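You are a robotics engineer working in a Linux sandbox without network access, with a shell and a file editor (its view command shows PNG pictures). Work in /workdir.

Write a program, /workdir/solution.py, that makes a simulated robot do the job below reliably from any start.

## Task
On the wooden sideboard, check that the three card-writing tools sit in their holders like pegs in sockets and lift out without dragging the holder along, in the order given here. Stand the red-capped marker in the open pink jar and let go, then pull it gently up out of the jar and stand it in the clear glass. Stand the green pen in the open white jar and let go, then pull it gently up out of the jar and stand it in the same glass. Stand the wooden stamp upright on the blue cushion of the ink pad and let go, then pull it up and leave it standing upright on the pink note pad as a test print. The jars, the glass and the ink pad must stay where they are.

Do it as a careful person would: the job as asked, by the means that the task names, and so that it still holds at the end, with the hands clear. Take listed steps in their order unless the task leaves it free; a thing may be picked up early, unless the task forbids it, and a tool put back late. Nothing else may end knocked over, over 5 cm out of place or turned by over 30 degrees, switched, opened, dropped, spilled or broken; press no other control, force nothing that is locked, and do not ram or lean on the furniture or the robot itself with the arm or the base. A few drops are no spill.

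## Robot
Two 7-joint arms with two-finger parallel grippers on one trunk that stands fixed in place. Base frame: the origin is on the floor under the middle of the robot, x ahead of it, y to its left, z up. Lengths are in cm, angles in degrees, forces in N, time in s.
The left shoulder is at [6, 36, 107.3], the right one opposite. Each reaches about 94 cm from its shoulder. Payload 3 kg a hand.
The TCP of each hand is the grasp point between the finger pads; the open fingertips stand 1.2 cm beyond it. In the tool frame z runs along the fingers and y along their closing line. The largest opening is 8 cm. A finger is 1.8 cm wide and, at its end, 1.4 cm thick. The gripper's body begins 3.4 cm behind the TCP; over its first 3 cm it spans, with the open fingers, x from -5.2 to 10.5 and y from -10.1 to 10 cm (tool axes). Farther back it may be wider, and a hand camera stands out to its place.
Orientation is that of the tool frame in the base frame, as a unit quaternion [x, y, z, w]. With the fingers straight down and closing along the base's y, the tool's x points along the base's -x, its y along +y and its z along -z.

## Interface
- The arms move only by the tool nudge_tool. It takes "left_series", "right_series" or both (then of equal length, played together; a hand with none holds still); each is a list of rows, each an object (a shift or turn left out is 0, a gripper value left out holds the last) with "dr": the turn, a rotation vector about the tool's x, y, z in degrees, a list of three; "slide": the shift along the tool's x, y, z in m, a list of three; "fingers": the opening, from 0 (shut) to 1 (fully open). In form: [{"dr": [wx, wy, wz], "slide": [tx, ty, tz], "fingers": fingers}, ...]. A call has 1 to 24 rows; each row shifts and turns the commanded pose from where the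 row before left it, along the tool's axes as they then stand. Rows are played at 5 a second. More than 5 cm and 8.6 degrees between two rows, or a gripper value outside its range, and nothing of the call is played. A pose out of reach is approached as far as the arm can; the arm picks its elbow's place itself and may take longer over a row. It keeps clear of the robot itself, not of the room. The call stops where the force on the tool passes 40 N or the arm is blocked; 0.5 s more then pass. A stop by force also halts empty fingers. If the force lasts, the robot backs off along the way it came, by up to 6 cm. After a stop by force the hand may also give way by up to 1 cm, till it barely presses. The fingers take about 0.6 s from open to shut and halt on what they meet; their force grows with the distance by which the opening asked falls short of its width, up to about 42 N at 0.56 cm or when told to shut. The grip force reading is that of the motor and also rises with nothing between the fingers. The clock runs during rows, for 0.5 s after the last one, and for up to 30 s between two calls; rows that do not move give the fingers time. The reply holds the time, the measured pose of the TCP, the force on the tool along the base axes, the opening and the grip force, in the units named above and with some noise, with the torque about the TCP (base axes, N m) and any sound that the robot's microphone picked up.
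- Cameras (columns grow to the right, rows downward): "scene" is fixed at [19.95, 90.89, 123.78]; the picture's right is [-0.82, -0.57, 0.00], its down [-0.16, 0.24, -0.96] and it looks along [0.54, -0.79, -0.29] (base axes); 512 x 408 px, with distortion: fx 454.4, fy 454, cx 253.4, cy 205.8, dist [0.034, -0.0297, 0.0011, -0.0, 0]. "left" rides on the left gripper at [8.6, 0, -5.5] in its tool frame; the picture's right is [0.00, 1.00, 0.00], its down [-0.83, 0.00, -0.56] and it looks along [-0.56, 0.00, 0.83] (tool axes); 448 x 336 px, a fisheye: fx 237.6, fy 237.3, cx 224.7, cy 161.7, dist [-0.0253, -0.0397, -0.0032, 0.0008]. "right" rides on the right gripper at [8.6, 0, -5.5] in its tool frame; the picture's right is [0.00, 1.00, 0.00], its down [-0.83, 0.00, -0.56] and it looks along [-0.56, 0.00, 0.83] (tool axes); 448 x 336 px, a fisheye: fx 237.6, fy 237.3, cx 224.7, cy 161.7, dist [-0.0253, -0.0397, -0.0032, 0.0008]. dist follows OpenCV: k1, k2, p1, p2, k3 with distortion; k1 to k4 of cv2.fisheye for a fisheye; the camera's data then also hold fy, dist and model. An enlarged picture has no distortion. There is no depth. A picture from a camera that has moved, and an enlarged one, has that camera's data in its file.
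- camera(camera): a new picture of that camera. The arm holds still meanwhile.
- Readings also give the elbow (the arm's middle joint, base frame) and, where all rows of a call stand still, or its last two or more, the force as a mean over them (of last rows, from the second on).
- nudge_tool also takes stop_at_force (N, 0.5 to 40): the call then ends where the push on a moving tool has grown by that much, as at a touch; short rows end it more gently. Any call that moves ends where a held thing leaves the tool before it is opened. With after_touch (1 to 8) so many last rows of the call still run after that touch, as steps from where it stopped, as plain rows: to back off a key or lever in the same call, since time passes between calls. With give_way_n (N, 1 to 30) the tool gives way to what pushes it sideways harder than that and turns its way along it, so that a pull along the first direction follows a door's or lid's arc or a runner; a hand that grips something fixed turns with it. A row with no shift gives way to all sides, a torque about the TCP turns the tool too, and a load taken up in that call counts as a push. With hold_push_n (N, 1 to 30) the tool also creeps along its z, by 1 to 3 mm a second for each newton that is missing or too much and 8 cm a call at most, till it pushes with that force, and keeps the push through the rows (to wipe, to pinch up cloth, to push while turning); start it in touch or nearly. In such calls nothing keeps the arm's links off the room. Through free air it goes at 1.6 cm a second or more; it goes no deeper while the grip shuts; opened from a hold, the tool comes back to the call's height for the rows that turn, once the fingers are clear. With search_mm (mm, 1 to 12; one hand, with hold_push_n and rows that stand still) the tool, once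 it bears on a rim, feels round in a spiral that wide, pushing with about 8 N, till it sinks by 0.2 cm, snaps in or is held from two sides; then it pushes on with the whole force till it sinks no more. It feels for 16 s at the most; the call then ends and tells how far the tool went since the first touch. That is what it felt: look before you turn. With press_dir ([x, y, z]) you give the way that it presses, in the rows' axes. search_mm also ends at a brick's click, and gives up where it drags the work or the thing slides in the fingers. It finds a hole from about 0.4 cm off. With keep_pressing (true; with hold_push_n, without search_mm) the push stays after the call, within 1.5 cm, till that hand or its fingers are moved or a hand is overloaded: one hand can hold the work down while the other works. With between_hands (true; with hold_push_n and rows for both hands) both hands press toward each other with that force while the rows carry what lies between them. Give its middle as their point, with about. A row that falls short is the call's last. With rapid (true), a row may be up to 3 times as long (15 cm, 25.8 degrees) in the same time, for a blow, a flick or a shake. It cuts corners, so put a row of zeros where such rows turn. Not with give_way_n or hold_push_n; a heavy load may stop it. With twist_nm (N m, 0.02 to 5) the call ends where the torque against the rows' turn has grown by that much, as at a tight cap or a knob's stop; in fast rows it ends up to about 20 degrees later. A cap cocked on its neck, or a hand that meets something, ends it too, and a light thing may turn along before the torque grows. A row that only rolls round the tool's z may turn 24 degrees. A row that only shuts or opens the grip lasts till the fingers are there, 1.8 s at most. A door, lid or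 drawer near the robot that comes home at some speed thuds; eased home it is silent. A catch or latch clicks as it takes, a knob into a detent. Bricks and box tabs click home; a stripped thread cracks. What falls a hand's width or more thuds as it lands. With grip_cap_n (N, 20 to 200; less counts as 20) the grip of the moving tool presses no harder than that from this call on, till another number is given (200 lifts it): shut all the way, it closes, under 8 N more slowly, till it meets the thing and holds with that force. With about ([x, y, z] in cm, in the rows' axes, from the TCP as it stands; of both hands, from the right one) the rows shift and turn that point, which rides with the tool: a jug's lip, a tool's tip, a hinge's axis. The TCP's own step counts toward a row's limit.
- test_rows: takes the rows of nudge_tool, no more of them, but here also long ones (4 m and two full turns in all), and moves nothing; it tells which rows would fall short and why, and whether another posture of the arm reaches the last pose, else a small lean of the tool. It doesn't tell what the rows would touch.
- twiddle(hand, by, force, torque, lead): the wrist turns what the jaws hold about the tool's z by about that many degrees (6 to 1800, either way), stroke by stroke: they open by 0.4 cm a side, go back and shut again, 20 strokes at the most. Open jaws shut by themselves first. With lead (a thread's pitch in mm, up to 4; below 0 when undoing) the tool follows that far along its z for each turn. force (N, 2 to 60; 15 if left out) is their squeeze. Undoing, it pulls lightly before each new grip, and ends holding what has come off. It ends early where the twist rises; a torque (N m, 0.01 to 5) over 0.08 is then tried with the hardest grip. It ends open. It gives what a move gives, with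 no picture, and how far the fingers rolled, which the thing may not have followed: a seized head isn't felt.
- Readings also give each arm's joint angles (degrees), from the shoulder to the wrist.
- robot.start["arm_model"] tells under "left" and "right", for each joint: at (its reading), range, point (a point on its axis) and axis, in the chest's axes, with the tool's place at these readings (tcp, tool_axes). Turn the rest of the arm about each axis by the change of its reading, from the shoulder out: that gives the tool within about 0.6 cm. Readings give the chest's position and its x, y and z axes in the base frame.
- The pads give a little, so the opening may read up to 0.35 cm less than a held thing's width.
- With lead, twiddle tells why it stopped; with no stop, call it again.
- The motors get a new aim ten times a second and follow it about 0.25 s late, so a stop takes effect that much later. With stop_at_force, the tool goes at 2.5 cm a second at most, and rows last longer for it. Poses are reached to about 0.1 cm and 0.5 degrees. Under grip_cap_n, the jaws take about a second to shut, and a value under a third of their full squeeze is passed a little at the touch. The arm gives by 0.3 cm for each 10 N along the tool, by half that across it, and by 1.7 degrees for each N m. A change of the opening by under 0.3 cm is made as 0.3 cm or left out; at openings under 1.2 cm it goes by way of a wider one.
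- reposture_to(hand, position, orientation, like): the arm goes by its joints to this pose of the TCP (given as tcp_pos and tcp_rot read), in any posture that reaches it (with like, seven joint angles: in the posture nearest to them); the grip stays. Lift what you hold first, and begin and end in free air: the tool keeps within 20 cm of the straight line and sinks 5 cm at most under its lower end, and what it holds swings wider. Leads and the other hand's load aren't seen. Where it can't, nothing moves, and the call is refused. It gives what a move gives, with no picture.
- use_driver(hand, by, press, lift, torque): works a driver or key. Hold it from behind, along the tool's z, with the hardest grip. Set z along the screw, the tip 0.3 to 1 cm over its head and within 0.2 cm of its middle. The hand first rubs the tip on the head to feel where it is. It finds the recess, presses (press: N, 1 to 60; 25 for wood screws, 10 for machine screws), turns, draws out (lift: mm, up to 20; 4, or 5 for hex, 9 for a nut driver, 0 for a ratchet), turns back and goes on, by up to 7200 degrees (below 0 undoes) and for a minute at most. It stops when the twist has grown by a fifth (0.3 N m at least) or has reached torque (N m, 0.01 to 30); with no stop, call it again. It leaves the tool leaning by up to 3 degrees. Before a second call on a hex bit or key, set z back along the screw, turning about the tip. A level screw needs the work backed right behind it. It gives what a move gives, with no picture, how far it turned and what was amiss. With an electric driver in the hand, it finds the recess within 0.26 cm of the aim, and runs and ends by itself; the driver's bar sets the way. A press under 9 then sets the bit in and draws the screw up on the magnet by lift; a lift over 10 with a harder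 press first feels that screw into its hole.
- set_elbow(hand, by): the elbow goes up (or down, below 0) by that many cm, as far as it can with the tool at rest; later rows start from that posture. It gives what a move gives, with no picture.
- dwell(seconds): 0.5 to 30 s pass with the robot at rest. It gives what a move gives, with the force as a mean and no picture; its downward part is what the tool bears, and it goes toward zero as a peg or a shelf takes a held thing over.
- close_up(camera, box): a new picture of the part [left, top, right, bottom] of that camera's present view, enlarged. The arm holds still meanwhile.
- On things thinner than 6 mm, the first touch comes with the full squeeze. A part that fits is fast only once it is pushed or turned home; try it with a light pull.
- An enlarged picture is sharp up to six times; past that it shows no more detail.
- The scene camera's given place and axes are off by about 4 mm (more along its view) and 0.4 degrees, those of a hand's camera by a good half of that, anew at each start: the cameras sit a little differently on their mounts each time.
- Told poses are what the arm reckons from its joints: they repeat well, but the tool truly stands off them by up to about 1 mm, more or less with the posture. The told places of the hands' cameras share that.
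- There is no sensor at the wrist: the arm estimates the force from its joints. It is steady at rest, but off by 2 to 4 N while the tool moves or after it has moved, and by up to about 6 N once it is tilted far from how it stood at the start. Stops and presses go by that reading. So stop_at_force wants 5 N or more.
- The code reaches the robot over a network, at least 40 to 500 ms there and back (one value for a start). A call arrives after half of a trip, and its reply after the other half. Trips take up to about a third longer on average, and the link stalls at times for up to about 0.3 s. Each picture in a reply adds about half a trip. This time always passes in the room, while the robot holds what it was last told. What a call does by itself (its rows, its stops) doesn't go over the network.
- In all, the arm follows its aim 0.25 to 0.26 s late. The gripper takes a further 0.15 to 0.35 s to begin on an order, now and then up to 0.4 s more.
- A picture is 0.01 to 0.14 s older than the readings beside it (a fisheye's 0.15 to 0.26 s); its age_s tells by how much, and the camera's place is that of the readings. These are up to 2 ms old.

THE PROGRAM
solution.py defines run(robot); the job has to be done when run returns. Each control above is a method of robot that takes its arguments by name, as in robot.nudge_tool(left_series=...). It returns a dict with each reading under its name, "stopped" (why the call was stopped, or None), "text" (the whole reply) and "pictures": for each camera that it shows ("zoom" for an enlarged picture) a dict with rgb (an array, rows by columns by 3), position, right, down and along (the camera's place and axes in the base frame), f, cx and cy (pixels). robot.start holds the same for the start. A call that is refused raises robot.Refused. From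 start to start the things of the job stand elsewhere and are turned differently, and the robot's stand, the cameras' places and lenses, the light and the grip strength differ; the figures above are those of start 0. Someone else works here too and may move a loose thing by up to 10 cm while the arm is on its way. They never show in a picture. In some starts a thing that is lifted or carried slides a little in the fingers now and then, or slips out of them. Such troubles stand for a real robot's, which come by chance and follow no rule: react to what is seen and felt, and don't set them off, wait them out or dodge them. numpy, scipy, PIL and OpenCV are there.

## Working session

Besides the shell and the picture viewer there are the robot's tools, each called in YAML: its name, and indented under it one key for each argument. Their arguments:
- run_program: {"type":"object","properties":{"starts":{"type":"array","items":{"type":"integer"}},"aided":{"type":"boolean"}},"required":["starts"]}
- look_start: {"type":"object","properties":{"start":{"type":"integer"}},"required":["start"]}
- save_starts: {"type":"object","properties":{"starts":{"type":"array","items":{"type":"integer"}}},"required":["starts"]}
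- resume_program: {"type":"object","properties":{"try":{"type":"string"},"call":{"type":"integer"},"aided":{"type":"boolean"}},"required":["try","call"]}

Start 0 reads:
clock: 0.0
left_tcp_pos: [47.06, 33.32, 118.63]
left_tcp_rot: [0.0, 1.0, 0.0, 0.0]
left_wrist_force: [0.0, 0.0, 0.0]
left_ft_torque: [0.0, 0.0, 0.0]
left_grip_width: 8.0
left_gripper_force: 0.1
left_joint angles: [0.0, -26.9, 3.0, 128.8, 1.4, 78.1, 2.4]
left_elbow: [-0.9, 35.6, 139.2]
right_tcp_pos: [48.52, 0.16, 122.19]
right_tcp_rot: [0.001, 1.0, 0.0, 0.0]
right_wrist_force: [0.0, 0.0, 0.0]
right_ft_torque: [0.0, 0.0, 0.0]
right_grip_width: 8.0
right_gripper_force: 0.0
right_joint angles: [34.6, -0.6, 5.7, 96.9, 0.0, 83.6, 40.4]
right_elbow: [11.99, -30.8, 139.0]
chest position: [0.01, 0.01, 107.33]
chest axes: [[1.0, 0.0, 0.0], [0.0, 1.0, 0.0], [0.0, 0.0, 1.0]]
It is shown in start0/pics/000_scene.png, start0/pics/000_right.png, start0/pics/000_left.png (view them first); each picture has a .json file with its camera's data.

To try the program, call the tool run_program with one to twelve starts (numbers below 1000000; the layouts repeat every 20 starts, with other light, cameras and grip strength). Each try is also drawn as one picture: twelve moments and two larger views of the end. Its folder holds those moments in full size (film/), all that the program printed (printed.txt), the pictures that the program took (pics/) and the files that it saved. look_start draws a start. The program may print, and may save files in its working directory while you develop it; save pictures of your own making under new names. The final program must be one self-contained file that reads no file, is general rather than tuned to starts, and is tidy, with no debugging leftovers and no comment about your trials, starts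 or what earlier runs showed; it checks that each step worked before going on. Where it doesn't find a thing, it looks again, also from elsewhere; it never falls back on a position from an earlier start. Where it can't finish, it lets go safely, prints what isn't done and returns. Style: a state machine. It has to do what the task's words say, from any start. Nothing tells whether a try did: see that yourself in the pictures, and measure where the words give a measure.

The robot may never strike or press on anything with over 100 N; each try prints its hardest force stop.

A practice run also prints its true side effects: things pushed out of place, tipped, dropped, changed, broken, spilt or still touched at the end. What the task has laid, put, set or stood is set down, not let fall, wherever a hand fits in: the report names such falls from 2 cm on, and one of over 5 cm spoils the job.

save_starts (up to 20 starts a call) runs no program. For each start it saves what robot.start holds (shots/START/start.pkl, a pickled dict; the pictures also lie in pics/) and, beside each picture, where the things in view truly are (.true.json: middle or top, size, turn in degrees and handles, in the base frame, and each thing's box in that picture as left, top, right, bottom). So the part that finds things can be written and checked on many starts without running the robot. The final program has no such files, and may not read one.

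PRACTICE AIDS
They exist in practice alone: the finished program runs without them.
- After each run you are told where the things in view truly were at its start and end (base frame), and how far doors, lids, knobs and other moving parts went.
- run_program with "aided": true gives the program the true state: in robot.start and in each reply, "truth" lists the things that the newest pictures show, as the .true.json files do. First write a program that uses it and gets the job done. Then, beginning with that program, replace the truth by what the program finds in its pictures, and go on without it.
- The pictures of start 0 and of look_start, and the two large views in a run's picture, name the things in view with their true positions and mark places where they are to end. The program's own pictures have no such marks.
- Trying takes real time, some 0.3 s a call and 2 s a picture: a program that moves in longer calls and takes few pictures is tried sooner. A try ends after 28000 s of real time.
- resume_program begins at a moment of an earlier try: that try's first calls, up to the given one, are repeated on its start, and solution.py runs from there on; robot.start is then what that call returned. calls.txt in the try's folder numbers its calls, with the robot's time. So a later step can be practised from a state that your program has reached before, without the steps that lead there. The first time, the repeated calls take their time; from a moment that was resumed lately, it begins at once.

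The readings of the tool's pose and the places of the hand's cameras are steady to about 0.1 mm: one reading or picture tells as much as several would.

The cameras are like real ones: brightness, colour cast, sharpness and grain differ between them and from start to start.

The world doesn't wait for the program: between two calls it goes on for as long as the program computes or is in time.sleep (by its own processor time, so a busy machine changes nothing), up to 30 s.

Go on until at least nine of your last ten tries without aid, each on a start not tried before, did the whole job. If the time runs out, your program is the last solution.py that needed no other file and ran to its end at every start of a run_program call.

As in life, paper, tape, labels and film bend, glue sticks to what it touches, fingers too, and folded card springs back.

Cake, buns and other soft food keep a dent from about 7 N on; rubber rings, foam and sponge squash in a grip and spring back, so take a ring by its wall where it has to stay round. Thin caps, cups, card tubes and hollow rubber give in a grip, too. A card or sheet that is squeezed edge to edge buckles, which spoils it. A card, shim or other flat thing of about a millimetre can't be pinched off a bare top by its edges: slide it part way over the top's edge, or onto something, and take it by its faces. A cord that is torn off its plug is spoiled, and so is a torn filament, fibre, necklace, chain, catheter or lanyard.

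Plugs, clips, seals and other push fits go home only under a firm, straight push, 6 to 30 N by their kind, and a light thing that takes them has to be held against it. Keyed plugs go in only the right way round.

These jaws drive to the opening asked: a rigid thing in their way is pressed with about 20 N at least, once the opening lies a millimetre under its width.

```bash
cd /workdir && ls -laR . | head -50 && cat start0/pics/*.json; nproc; free -g; python3 -c "import numpy, scipy, cv2, PIL; print(numpy.__version__, scipy.__version__, cv2.__version__, PIL.__version__)"; python3 --version; pip list 2>/dev/null
```

```text
.:
total 16
drwxr-xr-x  4 agent agent 4096 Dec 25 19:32 .
drwxr-xr-x 22 root  root  4096 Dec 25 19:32 ..
drwxr-xr-x  2 agent agent 4096 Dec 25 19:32 pics
drwxr-xr-x  3 agent agent 4096 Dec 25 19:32 start0

./pics:
total 8
drwxr-xr-x 2 agent agent 4096 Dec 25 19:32 .
drwxr-xr-x 4 agent agent 4096 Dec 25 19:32 ..

./start0:
total 12
drwxr-xr-x 3 agent agent 4096 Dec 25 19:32 .
drwxr-xr-x 4 agent agent 4096 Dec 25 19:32 ..
drwxr-xr-x 2 agent agent 4096 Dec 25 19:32 pics

./start0/pics:
total 756
drwxr-xr-x 2 agent agent   4096 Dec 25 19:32 .
drwxr-xr-x 3 agent agent   4096 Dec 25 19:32 ..
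-rw-r--r-- 1 agent agent    271 Jan  1  1970 000_left.json
-rw-r--r-- 1 agent agent 196243 Jan  1  1970 000_left.png
-rw-r--r-- 1 agent agent    271 Jan  1  1970 000_right.json
-rw-r--r-- 1 agent agent 228134 Jan  1  1970 000_right.png
-rw-r--r-- 1 agent agent    271 Jan  1  1970 000_scene.json
-rw-r--r-- 1 agent agent 327231 Jan  1  1970 000_scene.png
{"position": [38.53, 33.17, 124.05], "right": [-0.0004, 1.0, 0.0002], "down": [0.8273, 0.0002, 0.5618], "along": [0.5618, 0.0003, -0.8273], "f": 237.6, "cx": 224.7, "cy": 161.7, "fy": 237.3, "dist": [-0.0253, -0.0397, -0.0032, 0.0008], "model": "fisheye", "age_s": 0.169}{"position": [39.98, 0.19, 127.69], "right": [0.0003, 1.0, -0.0005], "down": [0.8269, 0.0001, 0.5623], "along": [0.5623, -0.0005, -0.8269], "f": 237.6, "cx": 224.7, "cy": 161.7, "fy": 237.3, "dist": [-0.0253, -0.0397, -0.0032, 0.0008], "model": "fisheye", "age_s": 0.233}{"position": [19.95, 90.89, 123.78], "right": [-0.824, -0.5665, 0.0], "down": [-0.1641, 0.2386, -0.9572], "along": [0.5423, -0.7887, -0.2896], "f": 454.4, "cx": 253.4, "cy": 205.8, "fy": 454.0, "dist": [0.034, -0.0297, 0.0011, -0.0, 0], "model": "radial", "age_s": 0.046}2
               total        used        free      shared  buff/cache   available
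Mem:               3           0           3           0           0           3
Swap:              0           0           0
2.3.5 1.16.1 4.12.0 12.3.0
Python 3.13.15
```

View /workdir/start0/pics/000_scene.png

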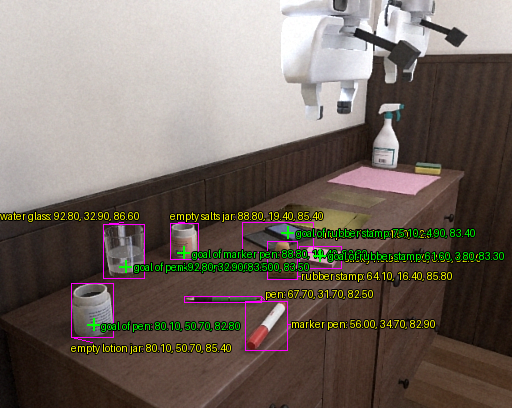

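View /workdir/start0/pics/000_right.png

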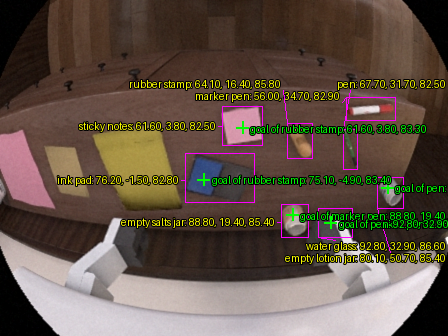

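View /workdir/start0/pics/000_left.png

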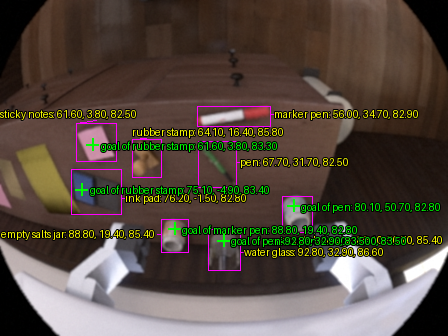

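save_starts:
  starts: [0,1,2,3,4,5,6,7,8,9,10,11,12,13,14,15,16,17,18,19]

```text
shots/0: start.pkl, pics/000_scene.true.json, pics/000_right.true.json, pics/000_left.true.json
shots/1: start.pkl, pics/000_scene.true.json, pics/000_right.true.json, pics/000_left.true.json
shots/2: start.pkl, pics/000_scene.true.json, pics/000_right.true.json, pics/000_left.true.json
shots/3: start.pkl, pics/000_scene.true.json, pics/000_right.true.json, pics/000_left.true.json
shots/4: start.pkl, pics/000_scene.true.json, pics/000_right.true.json, pics/000_left.true.json
shots/5: start.pkl, pics/000_scene.true.json, pics/000_right.true.json, pics/000_left.true.json
shots/6: start.pkl, pics/000_scene.true.json, pics/000_right.true.json, pics/000_left.true.json
shots/7: start.pkl, pics/000_scene.true.json, pics/000_right.true.json, pics/000_left.true.json
shots/8: start.pkl, pics/000_scene.true.json, pics/000_right.true.json, pics/000_left.true.json
shots/9: start.pkl, pics/000_scene.true.json, pics/000_right.true.json, pics/000_left.true.json
shots/10: start.pkl, pics/000_scene.true.json, pics/000_right.true.json, pics/000_left.true.json
shots/11: start.pkl, pics/000_scene.true.json, pics/000_right.true.json, pics/000_left.true.json
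shots/12: start.pkl, pics/000_scene.true.json, pics/000_right.true.json, pics/000_left.true.json
shots/13: start.pkl, pics/000_scene.true.json, pics/000_right.true.json, pics/000_left.true.json
shots/14: start.pkl, pics/000_scene.true.json, pics/000_right.true.json, pics/000_left.true.json
shots/15: start.pkl, pics/000_scene.true.json, pics/000_right.true.json, pics/000_left.true.json
shots/16: start.pkl, pics/000_scene.true.json, pics/000_right.true.json, pics/000_left.true.json
shots/17: start.pkl, pics/000_scene.true.json, pics/000_right.true.json, pics/000_left.true.json
shots/18: start.pkl, pics/000_scene.true.json, pics/000_right.true.json, pics/000_left.true.json
shots/19: start.pkl, pics/000_scene.true.json, pics/000_right.true.json, pics/000_left.true.json
```

```bash
cd /workdir && ls -R shots/0; cat shots/0/pics/000_right.true.json; echo; python3 -c "
import pickle
s=pickle.load(open('shots/0/start.pkl','rb'))
for k,v in s.items():
    if k=='pictures':
        for c,p in v.items():
            print(c,{a:(b if a!='rgb' else b.shape) for a,b in p.items()})
    else: print(k,':',v)
"
```

```text
shots/0:
pics
start.pkl

shots/0/pics:
000_left.json
000_left.png
000_left.true.json
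000_right.json
000_right.png
000_right.true.json
000_scene.json
000_scene.png
000_scene.true.json
{"time_s": 0.0, "things": [{"name": "marker pen", "centre": [56.0, 34.7, 82.9], "size": [13.5, 2.0, 1.8], "yaw": 101.0, "tilt": 0, "foot_top_z": [82.0, 83.8], "box": [346, 97, 395, 120]}, {"name": "empty salts jar", "centre": [88.8, 19.4, 85.4], "size": [6.0, 6.0, 6.9], "yaw": 93.0, "tilt": 0, "foot_top_z": [82.0, 88.9], "box": [281, 204, 308, 237]}, {"name": "water glass", "centre": [92.8, 32.9, 86.6], "size": [8.0, 7.8, 9.2], "yaw": -20.0, "tilt": 0, "foot_top_z": [82.0, 91.2], "box": [318, 208, 352, 237]}, {"name": "pen", "centre": [67.7, 31.7, 82.5], "size": [14.2, 1.2, 1.0], "yaw": 33.0, "tilt": 0, "foot_top_z": [82.0, 83.0], "box": [343, 129, 357, 169]}, {"name": "empty lotion jar", "centre": [80.1, 50.7, 85.4], "size": [6.0, 6.0, 6.9], "yaw": 22.0, "tilt": 0, "foot_top_z": [82.0, 88.9], "box": [377, 177, 403, 208]}, {"name": "rubber stamp", "centre": [64.1, 16.4, 85.8], "size": [6.2, 2.9, 7.7], "yaw": -149.0, "tilt": 0, "foot_top_z": [82.0, 89.7], "box": [287, 123, 312, 158]}, {"name": "ink pad", "top": [75.1, -4.9, 83.4], "size": [9.6, 5.8], "yaw": -18.0}, {"name": "sticky notes", "centre": [61.6, 3.8, 82.5], "size": [7.6, 7.6, 1.0], "yaw": 100.0, "tilt": 0, "foot_top_z": [82.0, 83.0], "box": [222, 106, 262, 145]}, {"name": "ink pad", "centre": [76.2, -1.5, 82.8], "size": [11.0, 14.4, 1.6], "yaw": -18.0, "tilt": 0, "foot_top_z": [82.0, 83.6], "box": [185, 153, 254, 202]}]}
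stopped : None
text : clock: 0.0
left_tcp_pos: [47.06, 33.32, 118.63]
left_tcp_rot: [0.0, 1.0, 0.0, 0.0]
left_wrist_force: [0.0, 0.0, 0.0]
left_ft_torque: [0.0, 0.0, 0.0]
left_grip_width: 8.0
left_gripper_force: 0.1
left_joint angles: [0.0, -26.9, 3.0, 128.8, 1.4, 78.1, 2.4]
left_elbow: [-0.9, 35.6, 139.2]
right_tcp_pos: [48.52, 0.16, 122.19]
right_tcp_rot: [0.001, 1.0, 0.0, 0.0]
right_wrist_force: [0.0, 0.0, 0.0]
right_ft_torque: [0.0, 0.0, 0.0]
right_grip_width: 8.0
right_gripper_force: 0.0
right_joint angles: [34.6, -0.6, 5.7, 96.9, 0.0, 83.6, 40.4]
right_elbow: [11.99, -30.8, 139.0]
chest position: [0.01, 0.01, 107.33]
chest axes: [[1.0, 0.0, 0.0], [0.0, 1.0, 0.0], [0.0, 0.0, 1.0]]
clock : 0.0
left_tcp_pos : [47.06, 33.32, 118.63]
left_tcp_rot : [0.0, 1.0, 0.0, 0.0]
left_wrist_force : [0.0, 0.0, 0.0]
left_ft_torque : [0.0, 0.0, 0.0]
left_grip_width : 8.0
left_gripper_force : 0.1
left_joint angles : [0.0, -26.9, 3.0, 128.8, 1.4, 78.1, 2.4]
left_elbow : [-0.9, 35.6, 139.2]
right_tcp_pos : [48.52, 0.16, 122.19]
right_tcp_rot : [0.001, 1.0, 0.0, 0.0]
right_wrist_force : [0.0, 0.0, 0.0]
right_ft_torque : [0.0, 0.0, 0.0]
right_grip_width : 8.0
right_gripper_force : 0.0
right_joint angles : [34.6, -0.6, 5.7, 96.9, 0.0, 83.6, 40.4]
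right_elbow : [11.99, -30.8, 139.0]
chest position : [0.01, 0.01, 107.33]
chest axes : [[1.0, 0.0, 0.0], [0.0, 1.0, 0.0], [0.0, 0.0, 1.0]]
scene {'position': array([ 19.95,  90.89, 123.78]), 'right': array([-0.824 , -0.5665,  0.    ]), 'down': array([-0.1641,  0.2386, -0.9572]), 'along': array([ 0.5423, -0.7887, -0.2896]), 'f': 454.4, 'cx': 253.4, 'cy': 205.8, 'fy': 454.0, 'dist': array([ 0.034 , -0.0297,  0.0011, -0.    ,  0.    ]), 'model': 'radial', 'age_s': 0.046, 'rgb': (408, 512, 3)}
right {'position': array([ 39.98,   0.19, 127.69]), 'right': array([ 3.e-04,  1.e+00, -5.e-04]), 'down': array([8.269e-01, 1.000e-04, 5.623e-01]), 'along': array([ 5.623e-01, -5.000e-04, -8.269e-01]), 'f': 237.6, 'cx': 224.7, 'cy': 161.7, 'fy': 237.3, 'dist': array([-0.0253, -0.0397, -0.0032,  0.0008]), 'model': 'fisheye', 'age_s': 0.233, 'rgb': (336, 448, 3)}
left {'position': array([ 38.53,  33.17, 124.05]), 'right': array([-4.e-04,  1.e+00,  2.e-04]), 'down': array([8.273e-01, 2.000e-04, 5.618e-01]), 'along': array([ 5.618e-01,  3.000e-04, -8.273e-01]), 'f': 237.6, 'cx': 224.7, 'cy': 161.7, 'fy': 237.3, 'dist': array([-0.0253, -0.0397, -0.0032,  0.0008]), 'model': 'fisheye', 'age_s': 0.169, 'rgb': (336, 448, 3)}
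arm_model : {'left': {'at': [0.03, -26.9, 3.01, 128.81, 1.4, 78.1, 2.41], 'range': [[-164.0, 164.0], [-99.0, 99.0], [-164.0, 164.0], [6.0, 174.0], [-164.0, 164.0], [-33.0, 179.0], [-209.0, 119.0]], 'point': [[6.0, 36.0, 0.0], [6.0, 36.0, 0.0], [-8.3, 36.01, 28.18], [-0.95, 35.57, 31.91], [38.28, 33.7, 32.03], [38.28, 33.7, 32.03], [47.07, 33.33, 21.32]], 'axis': [[0.0, 0.0, -1.0], [0.0006, 1.0, 0.0], [0.4524, -0.0003, -0.8918], [0.0474, 0.9986, 0.0238], [-0.9775, 0.0415, 0.2069], [0.0424, 0.9991, -0.0002], [0.0008, 0.0001, 1.0]], 'slides': [False, False, False, False, False, False, False], 'tcp': [47.06, 33.33, 11.32], 'tool_axes': [[-1.0, 0.0003, 0.0008], [0.0003, 1.0, -0.0001], [-0.0008, -0.0001, -1.0]]}, 'right': {'at': [34.62, -0.55, 5.74, 96.93, 0.05, 83.65, 40.42], 'range': [[-164.0, 164.0], [-99.0, 99.0], [-164.0, 164.0], [6.0, 174.0], [-164.0, 164.0], [-33.0, 179.0], [-209.0, 119.0]], 'point': [[6.0, -36.0, 0.0], [6.0, -36.0, 0.0], [5.75, -36.17, 31.6], [12.04, -30.83, 31.68], [41.81, -5.52, 35.61], [41.81, -5.52, 35.61], [48.51, 0.17, 24.9]], 'axis': [[0.0, 0.0, 1.0], [-0.5681, 0.8229, 0.0], [-0.0079, -0.0055, 1.0], [-0.6476, 0.762, -0.001], [0.7573, 0.6435, -0.1112], [-0.6475, 0.762, -0.0001], [-0.0004, -0.0005, -1.0]], 'slides': [False, False, False, False, False, False, False], 'tcp': [48.51, 0.17, 14.9], 'tool_axes': [[-1.0, 0.0011, 0.0004], [0.0011, 1.0, -0.0005], [-0.0004, -0.0005, -1.0]]}}
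```

```bash
cd /workdir && mkdir -p dev && cat > dev/lst.py <<'E'
import json,pickle,glob
for s in range(20):
    T={}
    seen={}
    for c in ('scene','left','right'):
        for t in json.load(open(f'shots/{s}/pics/000_{c}.true.json'))['things']:
            k=t['name']+('_top' if 'top' in t else '')
            T[k]=t; seen.setdefault(k,[]).append(c[0])
    st=pickle.load(open(f'shots/{s}/start.pkl','rb'))
    print('---',s,st['left_tcp_pos'],st['left_tcp_rot'],st['right_tcp_pos'],st['right_tcp_rot'],st['chest position'],st['pictures']['scene']['position'], st['pictures']['left']['f'], st['pictures']['left']['model'])
    for k in sorted(T):
        t=T[k]; print('   ',k.ljust(20),t.get('centre',t.get('top')),t['size'],t['yaw'],t.get('tilt'),t.get('foot_top_z'),''.join(seen[k]))
E
python3 dev/lst.py
```

```text
--- 0 [47.06, 33.32, 118.63] [0.0, 1.0, 0.0, 0.0] [48.52, 0.16, 122.19] [0.001, 1.0, 0.0, 0.0] [0.01, 0.01, 107.33] [ 19.95  90.89 123.78] 237.6 fisheye
    empty lotion jar     [80.1, 50.7, 85.4] [6.0, 6.0, 6.9] 22.0 0 [82.0, 88.9] slr
    empty salts jar      [88.8, 19.4, 85.4] [6.0, 6.0, 6.9] 93.0 0 [82.0, 88.9] slr
    ink pad              [76.2, -1.5, 82.8] [11.0, 14.4, 1.6] -18.0 0 [82.0, 83.6] slr
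    ink pad_top          [75.1, -4.9, 83.4] [9.6, 5.8] -18.0 None None slr
    marker pen           [56.0, 34.7, 82.9] [13.5, 2.0, 1.8] 101.0 0 [82.0, 83.8] slr
    pen                  [67.7, 31.7, 82.5] [14.2, 1.2, 1.0] 33.0 0 [82.0, 83.0] slr
    rubber stamp         [64.1, 16.4, 85.8] [6.2, 2.9, 7.7] -149.0 0 [82.0, 89.7] slr
    sticky notes         [61.6, 3.8, 82.5] [7.6, 7.6, 1.0] 100.0 0 [82.0, 83.0] slr
    water glass          [92.8, 32.9, 86.6] [8.0, 7.8, 9.2] -20.0 0 [82.0, 91.2] slr
--- 1 [50.57, 41.43, 113.71] [-0.002, 1.0, 0.0, 0.001] [59.85, 2.58, 112.48] [0.0, 1.0, 0.0, 0.0] [-0.0, -0.0, 107.3] [  4.57  77.92 126.49] 237.6 fisheye
    empty lotion jar     [86.2, 49.0, 85.4] [6.0, 6.0, 6.9] 136.0 0 [82.0, 88.9] slr
    empty salts jar      [74.6, 37.5, 85.4] [6.0, 6.0, 6.9] -151.0 0 [82.0, 88.9] slr
    ink pad              [73.6, 10.8, 82.8] [11.0, 14.4, 1.6] 99.0 0 [82.0, 83.6] slr
    ink pad_top          [77.2, 11.4, 83.4] [9.6, 5.8] 99.0 None None slr
    marker pen           [65.8, 32.5, 82.9] [13.5, 2.0, 1.8] 68.0 0 [82.0, 83.8] slrTraceback (most recent call last):
  File "/workdir/dev/lst.py", line 12, in <module>
    t=T[k]; print('   ',k.ljust(20),t.get('centre',t.get('top')),t['size'],t['yaw'],t.get('tilt'),t.get('foot_top_z'),''.join(seen[k]))
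                                                                 ~^^^^^^^^
KeyError: 'size'
```

```bash
cd /workdir && cat > dev/mont.py <<'E'
import cv2,numpy as np,sys
for g in range(5):
    rows=[]
    for s in range(g*4,g*4+4):
        ims=[cv2.imread(f'shots/{s}/pics/000_{c}.png') for c in ('scene','right','left')]
        ims=[cv2.resize(i,(int(i.shape[1]*408/i.shape[0]),408)) for i in ims]
        r=np.hstack(ims); cv2.putText(r,str(s),(5,25),0,1,(0,255,0),2); rows.append(r)
    w=max(r.shape[1] for r in rows)
    rows=[np.pad(r,((0,0),(0,w-r.shape[1]),(0,0))) for r in rows]
    cv2.imwrite(f'dev/m{g}.png',np.vstack(rows))
E
python3 dev/mont.py
```

```text
(no output)
```

```bash
cd /workdir && sed -i "s/t\['size'\],t\['yaw'\]/t.get('size'),t.get('yaw')/; s/''.join(seen\[k\]))/''.join(seen[k]), {a:b for a,b in t.items() if a not in ('name','centre','top','size','yaw','tilt','foot_top_z','box')} or '')/" dev/lst.py && python3 dev/lst.py
```

```text
--- 0 [47.06, 33.32, 118.63] [0.0, 1.0, 0.0, 0.0] [48.52, 0.16, 122.19] [0.001, 1.0, 0.0, 0.0] [0.01, 0.01, 107.33] [ 19.95  90.89 123.78] 237.6 fisheye
    empty lotion jar     [80.1, 50.7, 85.4] [6.0, 6.0, 6.9] 22.0 0 [82.0, 88.9] slr 
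    empty salts jar      [88.8, 19.4, 85.4] [6.0, 6.0, 6.9] 93.0 0 [82.0, 88.9] slr 
    ink pad              [76.2, -1.5, 82.8] [11.0, 14.4, 1.6] -18.0 0 [82.0, 83.6] slr 
    ink pad_top          [75.1, -4.9, 83.4] [9.6, 5.8] -18.0 None None slr 
    marker pen           [56.0, 34.7, 82.9] [13.5, 2.0, 1.8] 101.0 0 [82.0, 83.8] slr 
    pen                  [67.7, 31.7, 82.5] [14.2, 1.2, 1.0] 33.0 0 [82.0, 83.0] slr 
    rubber stamp         [64.1, 16.4, 85.8] [6.2, 2.9, 7.7] -149.0 0 [82.0, 89.7] slr 
    sticky notes         [61.6, 3.8, 82.5] [7.6, 7.6, 1.0] 100.0 0 [82.0, 83.0] slr 
    water glass          [92.8, 32.9, 86.6] [8.0, 7.8, 9.2] -20.0 0 [82.0, 91.2] slr 
--- 1 [50.57, 41.43, 113.71] [-0.002, 1.0, 0.0, 0.001] [59.85, 2.58, 112.48] [0.0, 1.0, 0.0, 0.0] [-0.0, -0.0, 107.3] [  4.57  77.92 126.49] 237.6 fisheye
    empty lotion jar     [86.2, 49.0, 85.4] [6.0, 6.0, 6.9] 136.0 0 [82.0, 88.9] slr 
    empty salts jar      [74.6, 37.5, 85.4] [6.0, 6.0, 6.9] -151.0 0 [82.0, 88.9] slr 
    ink pad              [73.6, 10.8, 82.8] [11.0, 14.4, 1.6] 99.0 0 [82.0, 83.6] slr 
    ink pad_top          [77.2, 11.4, 83.4] [9.6, 5.8] 99.0 None None slr 
    marker pen           [65.8, 32.5, 82.9] [13.5, 2.0, 1.8] 68.0 0 [82.0, 83.8] slr 
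    narrow bubble mailer [75.4, -22.0, 82.3] None None None None slr {'corners': [[87.0, -11.7, 82.3], [61.1, -14.4, 82.3], [63.0, -32.3, 82.3], [88.9, -29.6, 82.3]], 'top_z': 82.5}
    pen                  [65.2, 49.5, 82.5] [14.2, 1.2, 1.0] 145.0 0 [82.0, 83.0] slr 
    rubber stamp         [72.3, -2.0, 85.8] [6.2, 2.9, 7.7] 176.0 0 [82.0, 89.7] slr 
    sticky notes         [59.0, 17.9, 82.5] [7.6, 7.6, 1.0] -86.0 0 [82.0, 83.0] slr 
    water glass          [91.3, 23.2, 86.6] [8.0, 7.8, 9.2] -132.0 0 [82.0, 91.2] slr 
--- 2 [49.39, 47.29, 120.75] [-0.001, 1.0, -0.001, -0.001] [55.27, -7.12, 118.47] [0.0, 1.0, 0.0, 0.0] [0.01, -0.0, 107.28] [ 48.32 -68.84 120.51] 237.6 fisheye
    empty lotion jar     [90.2, 49.2, 85.4] [6.0, 6.0, 6.9] -50.0 0 [82.0, 88.9] slr 
    empty salts jar      [74.3, 21.6, 85.4] [6.0, 6.0, 6.9] 104.0 0 [82.0, 88.9] slr 
    ink pad              [87.6, 2.8, 82.8] [11.0, 14.4, 1.6] 164.0 0 [82.0, 83.6] slr 
    ink pad_top          [88.6, 6.3, 83.4] [9.6, 5.8] 164.0 None None slr 
    marker pen           [66.3, 30.3, 82.9] [13.5, 2.0, 1.8] 13.0 0 [82.0, 83.8] slr 
    pen                  [65.5, 44.8, 82.5] [14.2, 1.2, 1.0] -163.0 0 [82.0, 83.0] slr 
    rubber stamp         [55.7, -6.2, 85.8] [6.2, 2.9, 7.7] 172.0 0 [82.0, 89.7] slr 
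    sticky notes         [58.9, 15.8, 82.5] [7.6, 7.6, 1.0] -54.0 0 [82.0, 83.0] slr 
    water glass          [92.6, 37.7, 86.6] [8.0, 7.8, 9.2] 179.0 0 [82.0, 91.2] slr 
--- 3 [42.05, 31.03, 118.31] [0.0, 1.0, 0.0, 0.0] [53.64, -6.47, 117.58] [-0.001, 1.0, -0.001, 0.0] [0.01, 0.01, 107.31] [ 24.91 -76.04 122.45] 237.6 fisheye
    empty lotion jar     [79.9, 41.5, 85.4] [6.0, 6.0, 6.9] 49.0 0 [82.0, 88.9] slr 
    empty salts jar      [76.3, 14.0, 85.4] [6.0, 6.0, 6.9] 16.0 0 [82.0, 88.9] slr 
    ink pad              [86.8, 0.8, 82.8] [11.0, 14.4, 1.6] -77.0 0 [82.0, 83.6] slr 
    ink pad_top          [83.3, 0.0, 83.4] [9.6, 5.8] -77.0 None None slr 
    marker pen           [64.3, 16.5, 82.9] [13.5, 2.0, 1.8] 105.0 0 [82.0, 83.8] slr 
    narrow bubble mailer [75.4, -22.0, 82.3] None None None None slr {'corners': [[87.0, -11.7, 82.3], [61.1, -14.4, 82.3], [63.0, -32.3, 82.3], [88.9, -29.6, 82.3]], 'top_z': 82.5}
    pen                  [59.7, 35.9, 82.5] [14.2, 1.2, 1.0] -131.0 0 [82.0, 83.0] slr 
    rubber stamp         [55.8, -25.1, 85.8] [6.2, 2.9, 7.7] -12.0 0 [82.0, 89.7] slr 
    sticky notes         [67.0, -0.1, 82.5] [7.6, 7.6, 1.0] 148.0 0 [82.0, 83.0] slr 
    water glass          [75.7, 29.6, 86.6] [8.0, 7.8, 9.2] 51.0 0 [82.0, 91.2] slr 
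--- 4 [43.58, 31.76, 116.16] [0.0, 1.0, 0.0, 0.0] [65.86, -13.44, 114.95] [-0.001, 1.0, 0.0, 0.0] [-0.01, 0.02, 107.3] [ -6.06  71.3  121.17] 237.6 fisheye
    empty lotion jar     [82.5, 12.7, 85.4] [6.0, 6.0, 6.9] -16.0 0 [82.0, 88.9] slr 
    empty salts jar      [77.4, 28.1, 85.4] [6.0, 6.0, 6.9] -114.0 0 [82.0, 88.9] slr 
    ink pad              [86.9, -2.6, 82.8] [11.0, 14.4, 1.6] 15.0 0 [82.0, 83.6] slr 
    ink pad_top          [87.8, -6.1, 83.4] [9.6, 5.8] 15.0 None None slr 
    marker pen           [56.4, 8.4, 82.9] [13.5, 2.0, 1.8] 75.0 0 [82.0, 83.8] slr 
    narrow bubble mailer [75.4, -27.0, 82.3] None None None None slr {'corners': [[87.0, -16.7, 82.3], [61.1, -19.4, 82.3], [63.0, -37.3, 82.3], [88.9, -34.6, 82.3]], 'top_z': 82.5}
    pen                  [73.2, 45.0, 82.5] [14.2, 1.2, 1.0] 16.0 0 [82.0, 83.0] slr 
    rubber stamp         [55.5, -16.6, 85.8] [6.2, 2.9, 7.7] -179.0 0 [82.0, 89.7] slr 
    sticky notes         [62.2, -4.7, 82.5] [7.6, 7.6, 1.0] -86.0 0 [82.0, 83.0] slr 
    water glass          [60.5, 24.8, 86.6] [8.0, 7.8, 9.2] 5.0 0 [82.0, 91.2] slr 
--- 5 [54.91, 42.52, 121.98] [0.0, 1.0, 0.0, 0.0] [57.0, -15.95, 120.06] [0.0, 1.0, 0.0, 0.0] [-0.01, -0.01, 107.31] [ 69.54  93.02 131.45] 237.6 fisheye
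    empty lotion jar     [79.6, 20.3, 85.4] [6.0, 6.0, 6.9] 109.0 0 [82.0, 88.9] slr 
    empty salts jar      [93.6, 9.3, 85.4] [6.0, 6.0, 6.9] -95.0 0 [82.0, 88.9] slr 
    ink pad              [82.3, 1.9, 82.8] [11.0, 14.4, 1.6] -180.0 0 [82.0, 83.6] slr 
    ink pad_top          [82.3, 5.5, 83.4] [9.6, 5.8] -180.0 None None slr 
    marker pen           [64.6, 15.3, 82.9] [13.5, 2.0, 1.8] 107.0 0 [82.0, 83.8] slr 
    narrow bubble mailer [75.4, -27.0, 82.3] None None None None slr {'corners': [[87.0, -16.7, 82.3], [61.1, -19.4, 82.3], [63.0, -37.3, 82.3], [88.9, -34.6, 82.3]], 'top_z': 82.5}
    pen                  [56.6, 20.1, 82.5] [14.2, 1.2, 1.0] -74.0 0 [82.0, 83.0] slr 
    rubber stamp         [67.6, -12.6, 85.8] [6.2, 2.9, 7.7] -65.0 0 [82.0, 89.7] slr 
    sticky notes         [60.7, -0.5, 82.5] [7.6, 7.6, 1.0] 143.0 0 [82.0, 83.0] slr 
    water glass          [76.9, 41.8, 86.6] [8.0, 7.8, 9.2] -16.0 0 [82.0, 91.2] slr 
--- 6 [48.15, 35.28, 113.88] [0.0, 1.0, 0.0, -0.001] [64.31, -14.71, 119.76] [0.0, 1.0, 0.0, 0.0] [-0.0, -0.01, 107.29] [ 71.6  -62.64 129.54] 237.6 fisheye
    empty lotion jar     [87.3, 27.1, 85.4] [6.0, 6.0, 6.9] 6.0 0 [82.0, 88.9] slr 
    empty salts jar      [94.3, 36.5, 85.4] [6.0, 6.0, 6.9] -58.0 0 [82.0, 88.9] slr 
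    ink pad              [93.7, 0.6, 82.8] [11.0, 14.4, 1.6] -80.0 0 [82.0, 83.6] slr 
    ink pad_top          [90.1, 0.0, 83.4] [9.6, 5.8] -80.0 None None slr 
    marker pen           [60.2, 33.1, 82.9] [13.5, 2.0, 1.8] -75.0 0 [82.0, 83.8] slr 
    narrow bubble mailer [80.4, -27.0, 82.3] None None None None slr {'corners': [[92.0, -16.7, 82.3], [66.1, -19.4, 82.3], [68.0, -37.3, 82.3], [93.9, -34.6, 82.3]], 'top_z': 82.5}
    pen                  [74.1, 47.1, 82.5] [14.2, 1.2, 1.0] 139.0 0 [82.0, 83.0] slr 
    rubber stamp         [77.3, -9.9, 85.8] [6.2, 2.9, 7.7] 103.0 0 [82.0, 89.7] slr 
    sticky notes         [73.4, 15.2, 82.5] [7.6, 7.6, 1.0] 135.0 0 [82.0, 83.0] slr 
    water glass          [91.7, 17.5, 86.6] [8.0, 7.8, 9.2] 166.0 0 [82.0, 91.2] slr 
--- 7 [41.73, 33.79, 116.48] [0.0, 1.0, 0.0, 0.0] [57.71, -14.71, 115.32] [0.0, 1.0, 0.0, 0.0] [-0.01, -0.02, 107.31] [ -6.04  67.52 136.65] 237.6 fisheye
    empty lotion jar     [70.9, 43.7, 85.4] [6.0, 6.0, 6.9] 99.0 0 [82.0, 88.9] slr 
    empty salts jar      [65.0, 12.9, 85.4] [6.0, 6.0, 6.9] -18.0 0 [82.0, 88.9] slr 
    ink pad              [75.3, -0.7, 82.8] [11.0, 14.4, 1.6] 76.0 0 [82.0, 83.6] slr 
    ink pad_top          [78.8, -1.6, 83.4] [9.6, 5.8] 76.0 None None slr 
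    marker pen           [57.6, 12.9, 82.9] [13.5, 2.0, 1.8] 96.0 0 [82.0, 83.8] slr 
    narrow bubble mailer [75.4, -27.0, 82.3] None None None None slr {'corners': [[87.0, -16.7, 82.3], [61.1, -19.4, 82.3], [63.0, -37.3, 82.3], [88.9, -34.6, 82.3]], 'top_z': 82.5}
    pen                  [56.6, 41.6, 82.5] [14.2, 1.2, 1.0] -84.0 0 [82.0, 83.0] slr 
    rubber stamp         [56.2, -35.8, 85.8] [6.2, 2.9, 7.7] -8.0 0 [82.0, 89.7] slr 
    sticky notes         [56.5, -9.1, 82.5] [7.6, 7.6, 1.0] -107.0 0 [82.0, 83.0] slr 
    water glass          [85.4, 39.3, 86.6] [8.0, 7.8, 9.2] 55.0 0 [82.0, 91.2] slr 
--- 8 [47.18, 41.47, 118.7] [0.0, 1.0, 0.0, 0.0] [57.75, -3.34, 112.97] [0.0, 1.0, 0.0, 0.0] [0.01, -0.01, 107.3] [ 27.72  97.91 122.72] 237.6 fisheye
    empty lotion jar     [76.8, 35.5, 85.4] [6.0, 6.0, 6.9] -5.0 0 [82.0, 88.9] slr 
    empty salts jar      [83.0, 48.3, 85.4] [6.0, 6.0, 6.9] -5.0 0 [82.0, 88.9] slr 
    ink pad              [81.1, -1.9, 82.8] [11.0, 14.4, 1.6] -46.0 0 [82.0, 83.6] slr 
    ink pad_top          [78.5, -4.4, 83.4] [9.6, 5.8] -46.0 None None slr 
    marker pen           [54.4, 28.7, 82.9] [13.5, 2.0, 1.8] 92.0 0 [82.0, 83.8] slr 
    narrow bubble mailer [75.4, -27.0, 82.3] None None None None slr {'corners': [[87.0, -16.7, 82.3], [61.1, -19.4, 82.3], [63.0, -37.3, 82.3], [88.9, -34.6, 82.3]], 'top_z': 82.5}
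    pen                  [59.5, 43.5, 82.5] [14.2, 1.2, 1.0] 32.0 0 [82.0, 83.0] slr 
    rubber stamp         [57.2, 3.2, 85.8] [6.2, 2.9, 7.7] 122.0 0 [82.0, 89.7] slr 
    sticky notes         [76.1, 24.1, 82.5] [7.6, 7.6, 1.0] -103.0 0 [82.0, 83.0] slr 
    water glass          [87.8, 21.1, 86.6] [8.0, 7.8, 9.2] 96.0 0 [82.0, 91.2] slr 
--- 9 [47.17, 46.11, 116.88] [-0.001, 1.0, 0.0, 0.0] [48.33, -4.11, 120.25] [0.0, 1.0, 0.0, 0.0] [-0.0, -0.0, 107.31] [ 27.84 -56.13 127.58] 237.6 fisheye
    empty lotion jar     [66.8, 44.4, 85.4] [6.0, 6.0, 6.9] -120.0 0 [82.0, 88.9] slr 
    empty salts jar      [66.4, 25.8, 85.4] [6.0, 6.0, 6.9] -174.0 0 [82.0, 88.9] slr 
    ink pad              [86.1, 10.4, 82.8] [11.0, 14.4, 1.6] -121.0 0 [82.0, 83.6] slr 
    ink pad_top          [83.0, 12.3, 83.4] [9.6, 5.8] -121.0 None None slr 
    marker pen           [57.7, 29.9, 82.9] [13.5, 2.0, 1.8] -118.0 0 [82.0, 83.8] slr 
    pen                  [79.6, 52.7, 82.5] [14.2, 1.2, 1.0] -51.0 0 [82.0, 83.0] slr 
    rubber stamp         [77.2, -6.0, 85.8] [6.2, 2.9, 7.7] 15.0 0 [82.0, 89.7] slr 
    sticky notes         [60.3, 4.4, 82.5] [7.6, 7.6, 1.0] -162.0 0 [82.0, 83.0] slr 
    water glass          [82.6, 26.3, 86.6] [8.0, 7.8, 9.2] 79.0 0 [82.0, 91.2] slr 
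--- 10 [42.75, 49.9, 114.24] [0.0, 1.0, 0.0, 0.0] [56.07, 4.04, 118.07] [0.001, 1.0, -0.001, 0.001] [0.01, -0.02, 107.29] [107.29 -15.03 128.17] 237.6 fisheye
    empty lotion jar     [42.4, 80.2, 85.4] [6.0, 6.0, 6.9] 139.0 0 [82.0, 88.9] slr 
    empty salts jar      [38.6, 55.7, 85.4] [6.0, 6.0, 6.9] -36.0 0 [82.0, 88.9] slr 
    ink pad              [64.2, 50.5, 82.8] [11.0, 14.4, 1.6] -51.0 0 [82.0, 83.6] slr 
    ink pad_top          [61.4, 48.2, 83.4] [9.6, 5.8] -51.0 None None slr 
    marker pen           [31.5, 50.5, 82.9] [13.5, 2.0, 1.8] -37.0 0 [82.0, 83.8] slr 
    pen                  [21.8, 82.2, 82.5] [14.2, 1.2, 1.0] 141.0 0 [82.0, 83.0] slr 
    rubber stamp         [49.3, 46.0, 85.8] [6.2, 2.9, 7.7] -155.0 0 [82.0, 89.7] slr 
    sticky notes         [39.7, 41.1, 82.5] [7.6, 7.6, 1.0] 42.0 0 [82.0, 83.0] slr 
    water glass          [34.6, 92.1, 86.6] [8.0, 7.8, 9.2] 83.0 0 [82.0, 91.2] slr 
--- 11 [42.37, 39.97, 122.21] [0.001, 1.0, 0.001, 0.001] [55.81, 2.19, 117.66] [0.0, 1.0, 0.0, 0.0] [0.0, 0.0, 107.31] [ 61.05 101.74 138.19] 237.6 fisheye
    empty lotion jar     [62.7, 48.0, 85.4] [6.0, 6.0, 6.9] 132.0 0 [82.0, 88.9] slr 
    empty salts jar      [82.9, 40.7, 85.4] [6.0, 6.0, 6.9] -28.0 0 [82.0, 88.9] slr 
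    ink pad              [77.3, 7.7, 82.8] [11.0, 14.4, 1.6] -19.0 0 [82.0, 83.6] slr 
    ink pad_top          [76.1, 4.3, 83.4] [9.6, 5.8] -19.0 None None slr 
    marker pen           [56.3, 35.0, 82.9] [13.5, 2.0, 1.8] 109.0 0 [82.0, 83.8] slr 
    pen                  [75.5, 47.0, 82.5] [14.2, 1.2, 1.0] 178.0 0 [82.0, 83.0] slr 
    rubber stamp         [58.0, -9.4, 85.8] [6.2, 2.9, 7.7] 42.0 0 [82.0, 89.7] slr 
    sticky notes         [62.4, 16.8, 82.5] [7.6, 7.6, 1.0] -40.0 0 [82.0, 83.0] slr 
    water glass          [92.6, 21.1, 86.6] [8.0, 7.8, 9.2] 47.0 0 [82.0, 91.2] slr 
--- 12 [45.98, 33.81, 119.37] [0.001, 1.0, 0.0, 0.0] [52.56, -1.31, 119.33] [0.0, 1.0, -0.001, -0.001] [0.0, -0.01, 107.29] [  60.57 -104.78  124.34] 237.6 fisheye
    empty lotion jar     [71.3, 50.4, 85.4] [6.0, 6.0, 6.9] 164.0 0 [82.0, 88.9] slr 
    empty salts jar      [77.8, 18.1, 85.4] [6.0, 6.0, 6.9] 75.0 0 [82.0, 88.9] slr 
    ink pad              [79.7, -0.7, 82.8] [11.0, 14.4, 1.6] 113.0 0 [82.0, 83.6] slr 
    ink pad_top          [83.0, 0.7, 83.4] [9.6, 5.8] 113.0 None None slr 
    marker pen           [69.2, 36.6, 82.9] [13.5, 2.0, 1.8] 51.0 0 [82.0, 83.8] slr 
    pen                  [59.0, 45.0, 82.5] [14.2, 1.2, 1.0] 119.0 0 [82.0, 83.0] slr 
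    rubber stamp         [65.5, 5.1, 85.8] [6.2, 2.9, 7.7] -8.0 0 [82.0, 89.7] slr 
    sticky notes         [62.4, -10.8, 82.5] [7.6, 7.6, 1.0] 10.0 0 [82.0, 83.0] slr 
    water glass          [87.0, 45.7, 86.6] [8.0, 7.8, 9.2] -66.0 0 [82.0, 91.2] slr 
--- 13 [48.01, -6.83, 122.24] [0.0, 1.0, 0.0, 0.0] [35.33, -44.27, 119.02] [-0.001, 1.0, 0.0, -0.001] [-0.0, 0.01, 107.29] [ 81.73  46.94 116.86] 237.6 fisheye
    empty lotion jar     [86.9, -30.8, 85.4] [6.0, 6.0, 6.9] -76.0 0 [82.0, 88.9] slr 
    empty salts jar      [71.1, -41.8, 85.4] [6.0, 6.0, 6.9] 127.0 0 [82.0, 88.9] slr 
    ink pad              [64.1, -62.8, 82.8] [11.0, 14.4, 1.6] 137.0 0 [82.0, 83.6] slr 
    ink pad_top          [66.5, -60.1, 83.4] [9.6, 5.8] 137.0 None None slr 
    marker pen           [59.7, -27.2, 82.9] [13.5, 2.0, 1.8] 43.0 0 [82.0, 83.8] slr 
    pen                  [75.9, -30.5, 82.5] [14.2, 1.2, 1.0] 142.0 0 [82.0, 83.0] slr 
    rubber stamp         [51.8, -69.0, 85.8] [6.2, 2.9, 7.7] 30.0 0 [82.0, 89.7] slr 
    sticky notes         [46.9, -48.6, 82.5] [7.6, 7.6, 1.0] -27.0 0 [82.0, 83.0] slr 
    water glass          [97.4, -41.5, 86.6] [8.0, 7.8, 9.2] 49.0 0 [82.0, 91.2] slr 
--- 14 [45.94, 34.39, 116.64] [0.0, 1.0, 0.0, 0.0] [57.88, -5.74, 112.97] [0.0, 1.0, 0.0, 0.0] [-0.02, 0.0, 107.3] [ 82.44 101.27 129.58] 237.6 fisheye
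    empty lotion jar     [90.7, 41.7, 85.4] [6.0, 6.0, 6.9] -32.0 0 [82.0, 88.9] slr 
    empty salts jar      [71.3, 20.7, 85.4] [6.0, 6.0, 6.9] 109.0 0 [82.0, 88.9] slr 
    ink pad              [81.9, -4.6, 82.8] [11.0, 14.4, 1.6] -19.0 0 [82.0, 83.6] slr 
    ink pad_top          [80.7, -8.0, 83.4] [9.6, 5.8] -19.0 None None slr 
    marker pen           [55.4, 18.8, 82.9] [13.5, 2.0, 1.8] 78.0 0 [82.0, 83.8] slr 
    narrow bubble mailer [75.4, -27.0, 82.3] None None None None slr {'corners': [[87.0, -16.7, 82.3], [61.1, -19.4, 82.3], [63.0, -37.3, 82.3], [88.9, -34.6, 82.3]], 'top_z': 82.5}
    pen                  [60.4, 46.5, 82.5] [14.2, 1.2, 1.0] -78.0 0 [82.0, 83.0] slr 
    rubber stamp         [66.4, 9.8, 85.8] [6.2, 2.9, 7.7] 26.0 0 [82.0, 89.7] slr 
    sticky notes         [63.9, -9.0, 82.5] [7.6, 7.6, 1.0] 105.0 0 [82.0, 83.0] slr 
    water glass          [82.5, 18.4, 86.6] [8.0, 7.8, 9.2] 161.0 0 [82.0, 91.2] slr 
--- 15 [35.4, 38.49, 114.26] [0.001, 1.0, 0.0, 0.001] [48.55, 1.48, 121.98] [0.001, 1.0, 0.0, 0.0] [0.0, -0.01, 107.3] [ 18.48 -68.62 134.94] 237.6 fisheye
    empty lotion jar     [88.5, 30.0, 85.4] [6.0, 6.0, 6.9] 152.0 0 [82.0, 88.9] slr 
    empty salts jar      [77.9, 35.1, 85.4] [6.0, 6.0, 6.9] 55.0 0 [82.0, 88.9] slr 
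    ink pad              [85.1, 12.0, 82.8] [11.0, 14.4, 1.6] 163.0 0 [82.0, 83.6] slr 
    ink pad_top          [86.2, 15.5, 83.4] [9.6, 5.8] 163.0 None None slr 
    marker pen           [56.2, 28.9, 82.9] [13.5, 2.0, 1.8] 84.0 0 [82.0, 83.8] slr 
    pen                  [75.5, 51.7, 82.5] [14.2, 1.2, 1.0] -49.0 0 [82.0, 83.0] slr 
    rubber stamp         [55.5, -22.5, 85.8] [6.2, 2.9, 7.7] 46.0 0 [82.0, 89.7] slr 
    sticky notes         [57.2, 13.8, 82.5] [7.6, 7.6, 1.0] -129.0 0 [82.0, 83.0] slr 
    water glass          [89.2, 49.6, 86.6] [8.0, 7.8, 9.2] 156.0 0 [82.0, 91.2] slr 
--- 16 [54.16, 43.66, 115.82] [0.0, 1.0, 0.0, 0.0] [47.93, -7.82, 121.48] [0.0, 1.0, -0.001, 0.001] [-0.0, -0.02, 107.29] [ 75.54  97.67 129.39] 237.6 fisheye
    empty lotion jar     [71.2, 46.7, 85.4] [6.0, 6.0, 6.9] -29.0 0 [82.0, 88.9] slr 
    empty salts jar      [76.1, 36.6, 85.4] [6.0, 6.0, 6.9] 4.0 0 [82.0, 88.9] slr 
    ink pad              [75.0, -10.6, 82.8] [11.0, 14.4, 1.6] 88.0 0 [82.0, 83.6] slr 
    ink pad_top          [78.6, -10.8, 83.4] [9.6, 5.8] 88.0 None None slr 
    marker pen           [85.6, 18.9, 82.9] [13.5, 2.0, 1.8] -16.0 0 [82.0, 83.8] slr 
    pen                  [57.5, 44.9, 82.5] [14.2, 1.2, 1.0] 99.0 0 [82.0, 83.0] slr 
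    rubber stamp         [58.6, 7.0, 85.8] [6.2, 2.9, 7.7] 73.0 0 [82.0, 89.7] slr 
    sticky notes         [66.8, 9.2, 82.5] [7.6, 7.6, 1.0] -6.0 0 [82.0, 83.0] slr 
    water glass          [70.5, 25.6, 86.6] [8.0, 7.8, 9.2] 26.0 0 [82.0, 91.2] slr 
--- 17 [57.0, 32.44, 113.42] [0.001, 1.0, 0.001, 0.0] [62.08, -17.94, 115.69] [0.0, 1.0, 0.0, 0.0] [0.01, -0.0, 107.31] [ 61.57  98.99 133.85] 237.6 fisheye
    empty lotion jar     [89.5, 32.0, 85.4] [6.0, 6.0, 6.9] 44.0 0 [82.0, 88.9] slr 
    empty salts jar      [69.4, 7.9, 85.4] [6.0, 6.0, 6.9] 165.0 0 [82.0, 88.9] slr 
    ink pad              [88.2, -0.8, 82.8] [11.0, 14.4, 1.6] -52.0 0 [82.0, 83.6] slr 
    ink pad_top          [85.3, -3.0, 83.4] [9.6, 5.8] -52.0 None None slr 
    marker pen           [60.6, -8.8, 82.9] [13.5, 2.0, 1.8] 99.0 0 [82.0, 83.8] slr 
    narrow bubble mailer [75.4, -27.0, 82.3] None None None None slr {'corners': [[87.0, -16.7, 82.3], [61.1, -19.4, 82.3], [63.0, -37.3, 82.3], [88.9, -34.6, 82.3]], 'top_z': 82.5}
    pen                  [78.2, 45.3, 82.5] [14.2, 1.2, 1.0] -78.0 0 [82.0, 83.0] slr 
    rubber stamp         [69.5, -6.4, 85.8] [6.2, 2.9, 7.7] 29.0 0 [82.0, 89.7] slr 
    sticky notes         [57.6, 7.3, 82.5] [7.6, 7.6, 1.0] -44.0 0 [82.0, 83.0] slr 
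    water glass          [82.4, 15.3, 86.6] [8.0, 7.8, 9.2] -132.0 0 [82.0, 91.2] slr 
--- 18 [45.16, 36.38, 118.58] [0.0, 1.0, 0.0, 0.0] [55.32, -8.6, 121.1] [0.0, 1.0, 0.0, 0.001] [-0.01, -0.0, 107.3] [ -3.16  67.19 138.39] 237.6 fisheye
    empty lotion jar     [81.7, 16.9, 85.4] [6.0, 6.0, 6.9] 78.0 0 [82.0, 88.9] slr 
    empty salts jar      [90.9, 24.0, 85.4] [6.0, 6.0, 6.9] 108.0 0 [82.0, 88.9] slr 
    ink pad              [82.5, -1.7, 82.8] [11.0, 14.4, 1.6] -13.0 0 [82.0, 83.6] slr 
    ink pad_top          [81.7, -5.2, 83.4] [9.6, 5.8] -13.0 None None slr 
    marker pen           [69.4, 11.0, 82.9] [13.5, 2.0, 1.8] -170.0 0 [82.0, 83.8] slr 
    pen                  [71.2, 37.4, 82.5] [14.2, 1.2, 1.0] -103.0 0 [82.0, 83.0] slr 
    rubber stamp         [57.5, -17.5, 85.8] [6.2, 2.9, 7.7] -46.0 0 [82.0, 89.7] slr 
    sticky notes         [56.7, 13.3, 82.5] [7.6, 7.6, 1.0] 96.0 0 [82.0, 83.0] slr 
    water glass          [91.2, 42.6, 86.6] [8.0, 7.8, 9.2] -50.0 0 [82.0, 91.2] slr 
--- 19 [58.65, 36.75, 121.52] [-0.001, 1.0, 0.0, 0.0] [58.69, -14.26, 122.96] [0.0, 1.0, 0.0, 0.0] [-0.01, -0.0, 107.3] [ 31.83 -64.31 125.44] 237.6 fisheye
    empty lotion jar     [66.6, 34.4, 85.4] [6.0, 6.0, 6.9] 56.0 0 [82.0, 88.9] slr 
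    empty salts jar      [80.3, 11.9, 85.4] [6.0, 6.0, 6.9] -51.0 0 [82.0, 88.9] slr 
    ink pad              [79.2, -7.7, 82.8] [11.0, 14.4, 1.6] -119.0 0 [82.0, 83.6] slr 
    ink pad_top          [76.0, -6.0, 83.4] [9.6, 5.8] -119.0 None None slr 
    marker pen           [67.8, 9.6, 82.9] [13.5, 2.0, 1.8] -97.0 0 [82.0, 83.8] slr 
    pen                  [67.4, 22.5, 82.5] [14.2, 1.2, 1.0] -38.0 0 [82.0, 83.0] slr 
    rubber stamp         [58.5, 6.6, 85.8] [6.2, 2.9, 7.7] 101.0 0 [82.0, 89.7] slr 
    sticky notes         [59.7, -3.7, 82.5] [7.6, 7.6, 1.0] -18.0 0 [82.0, 83.0] slr 
    water glass          [86.1, 30.7, 86.6] [8.0, 7.8, 9.2] 139.0 0 [82.0, 91.2] slr 
```

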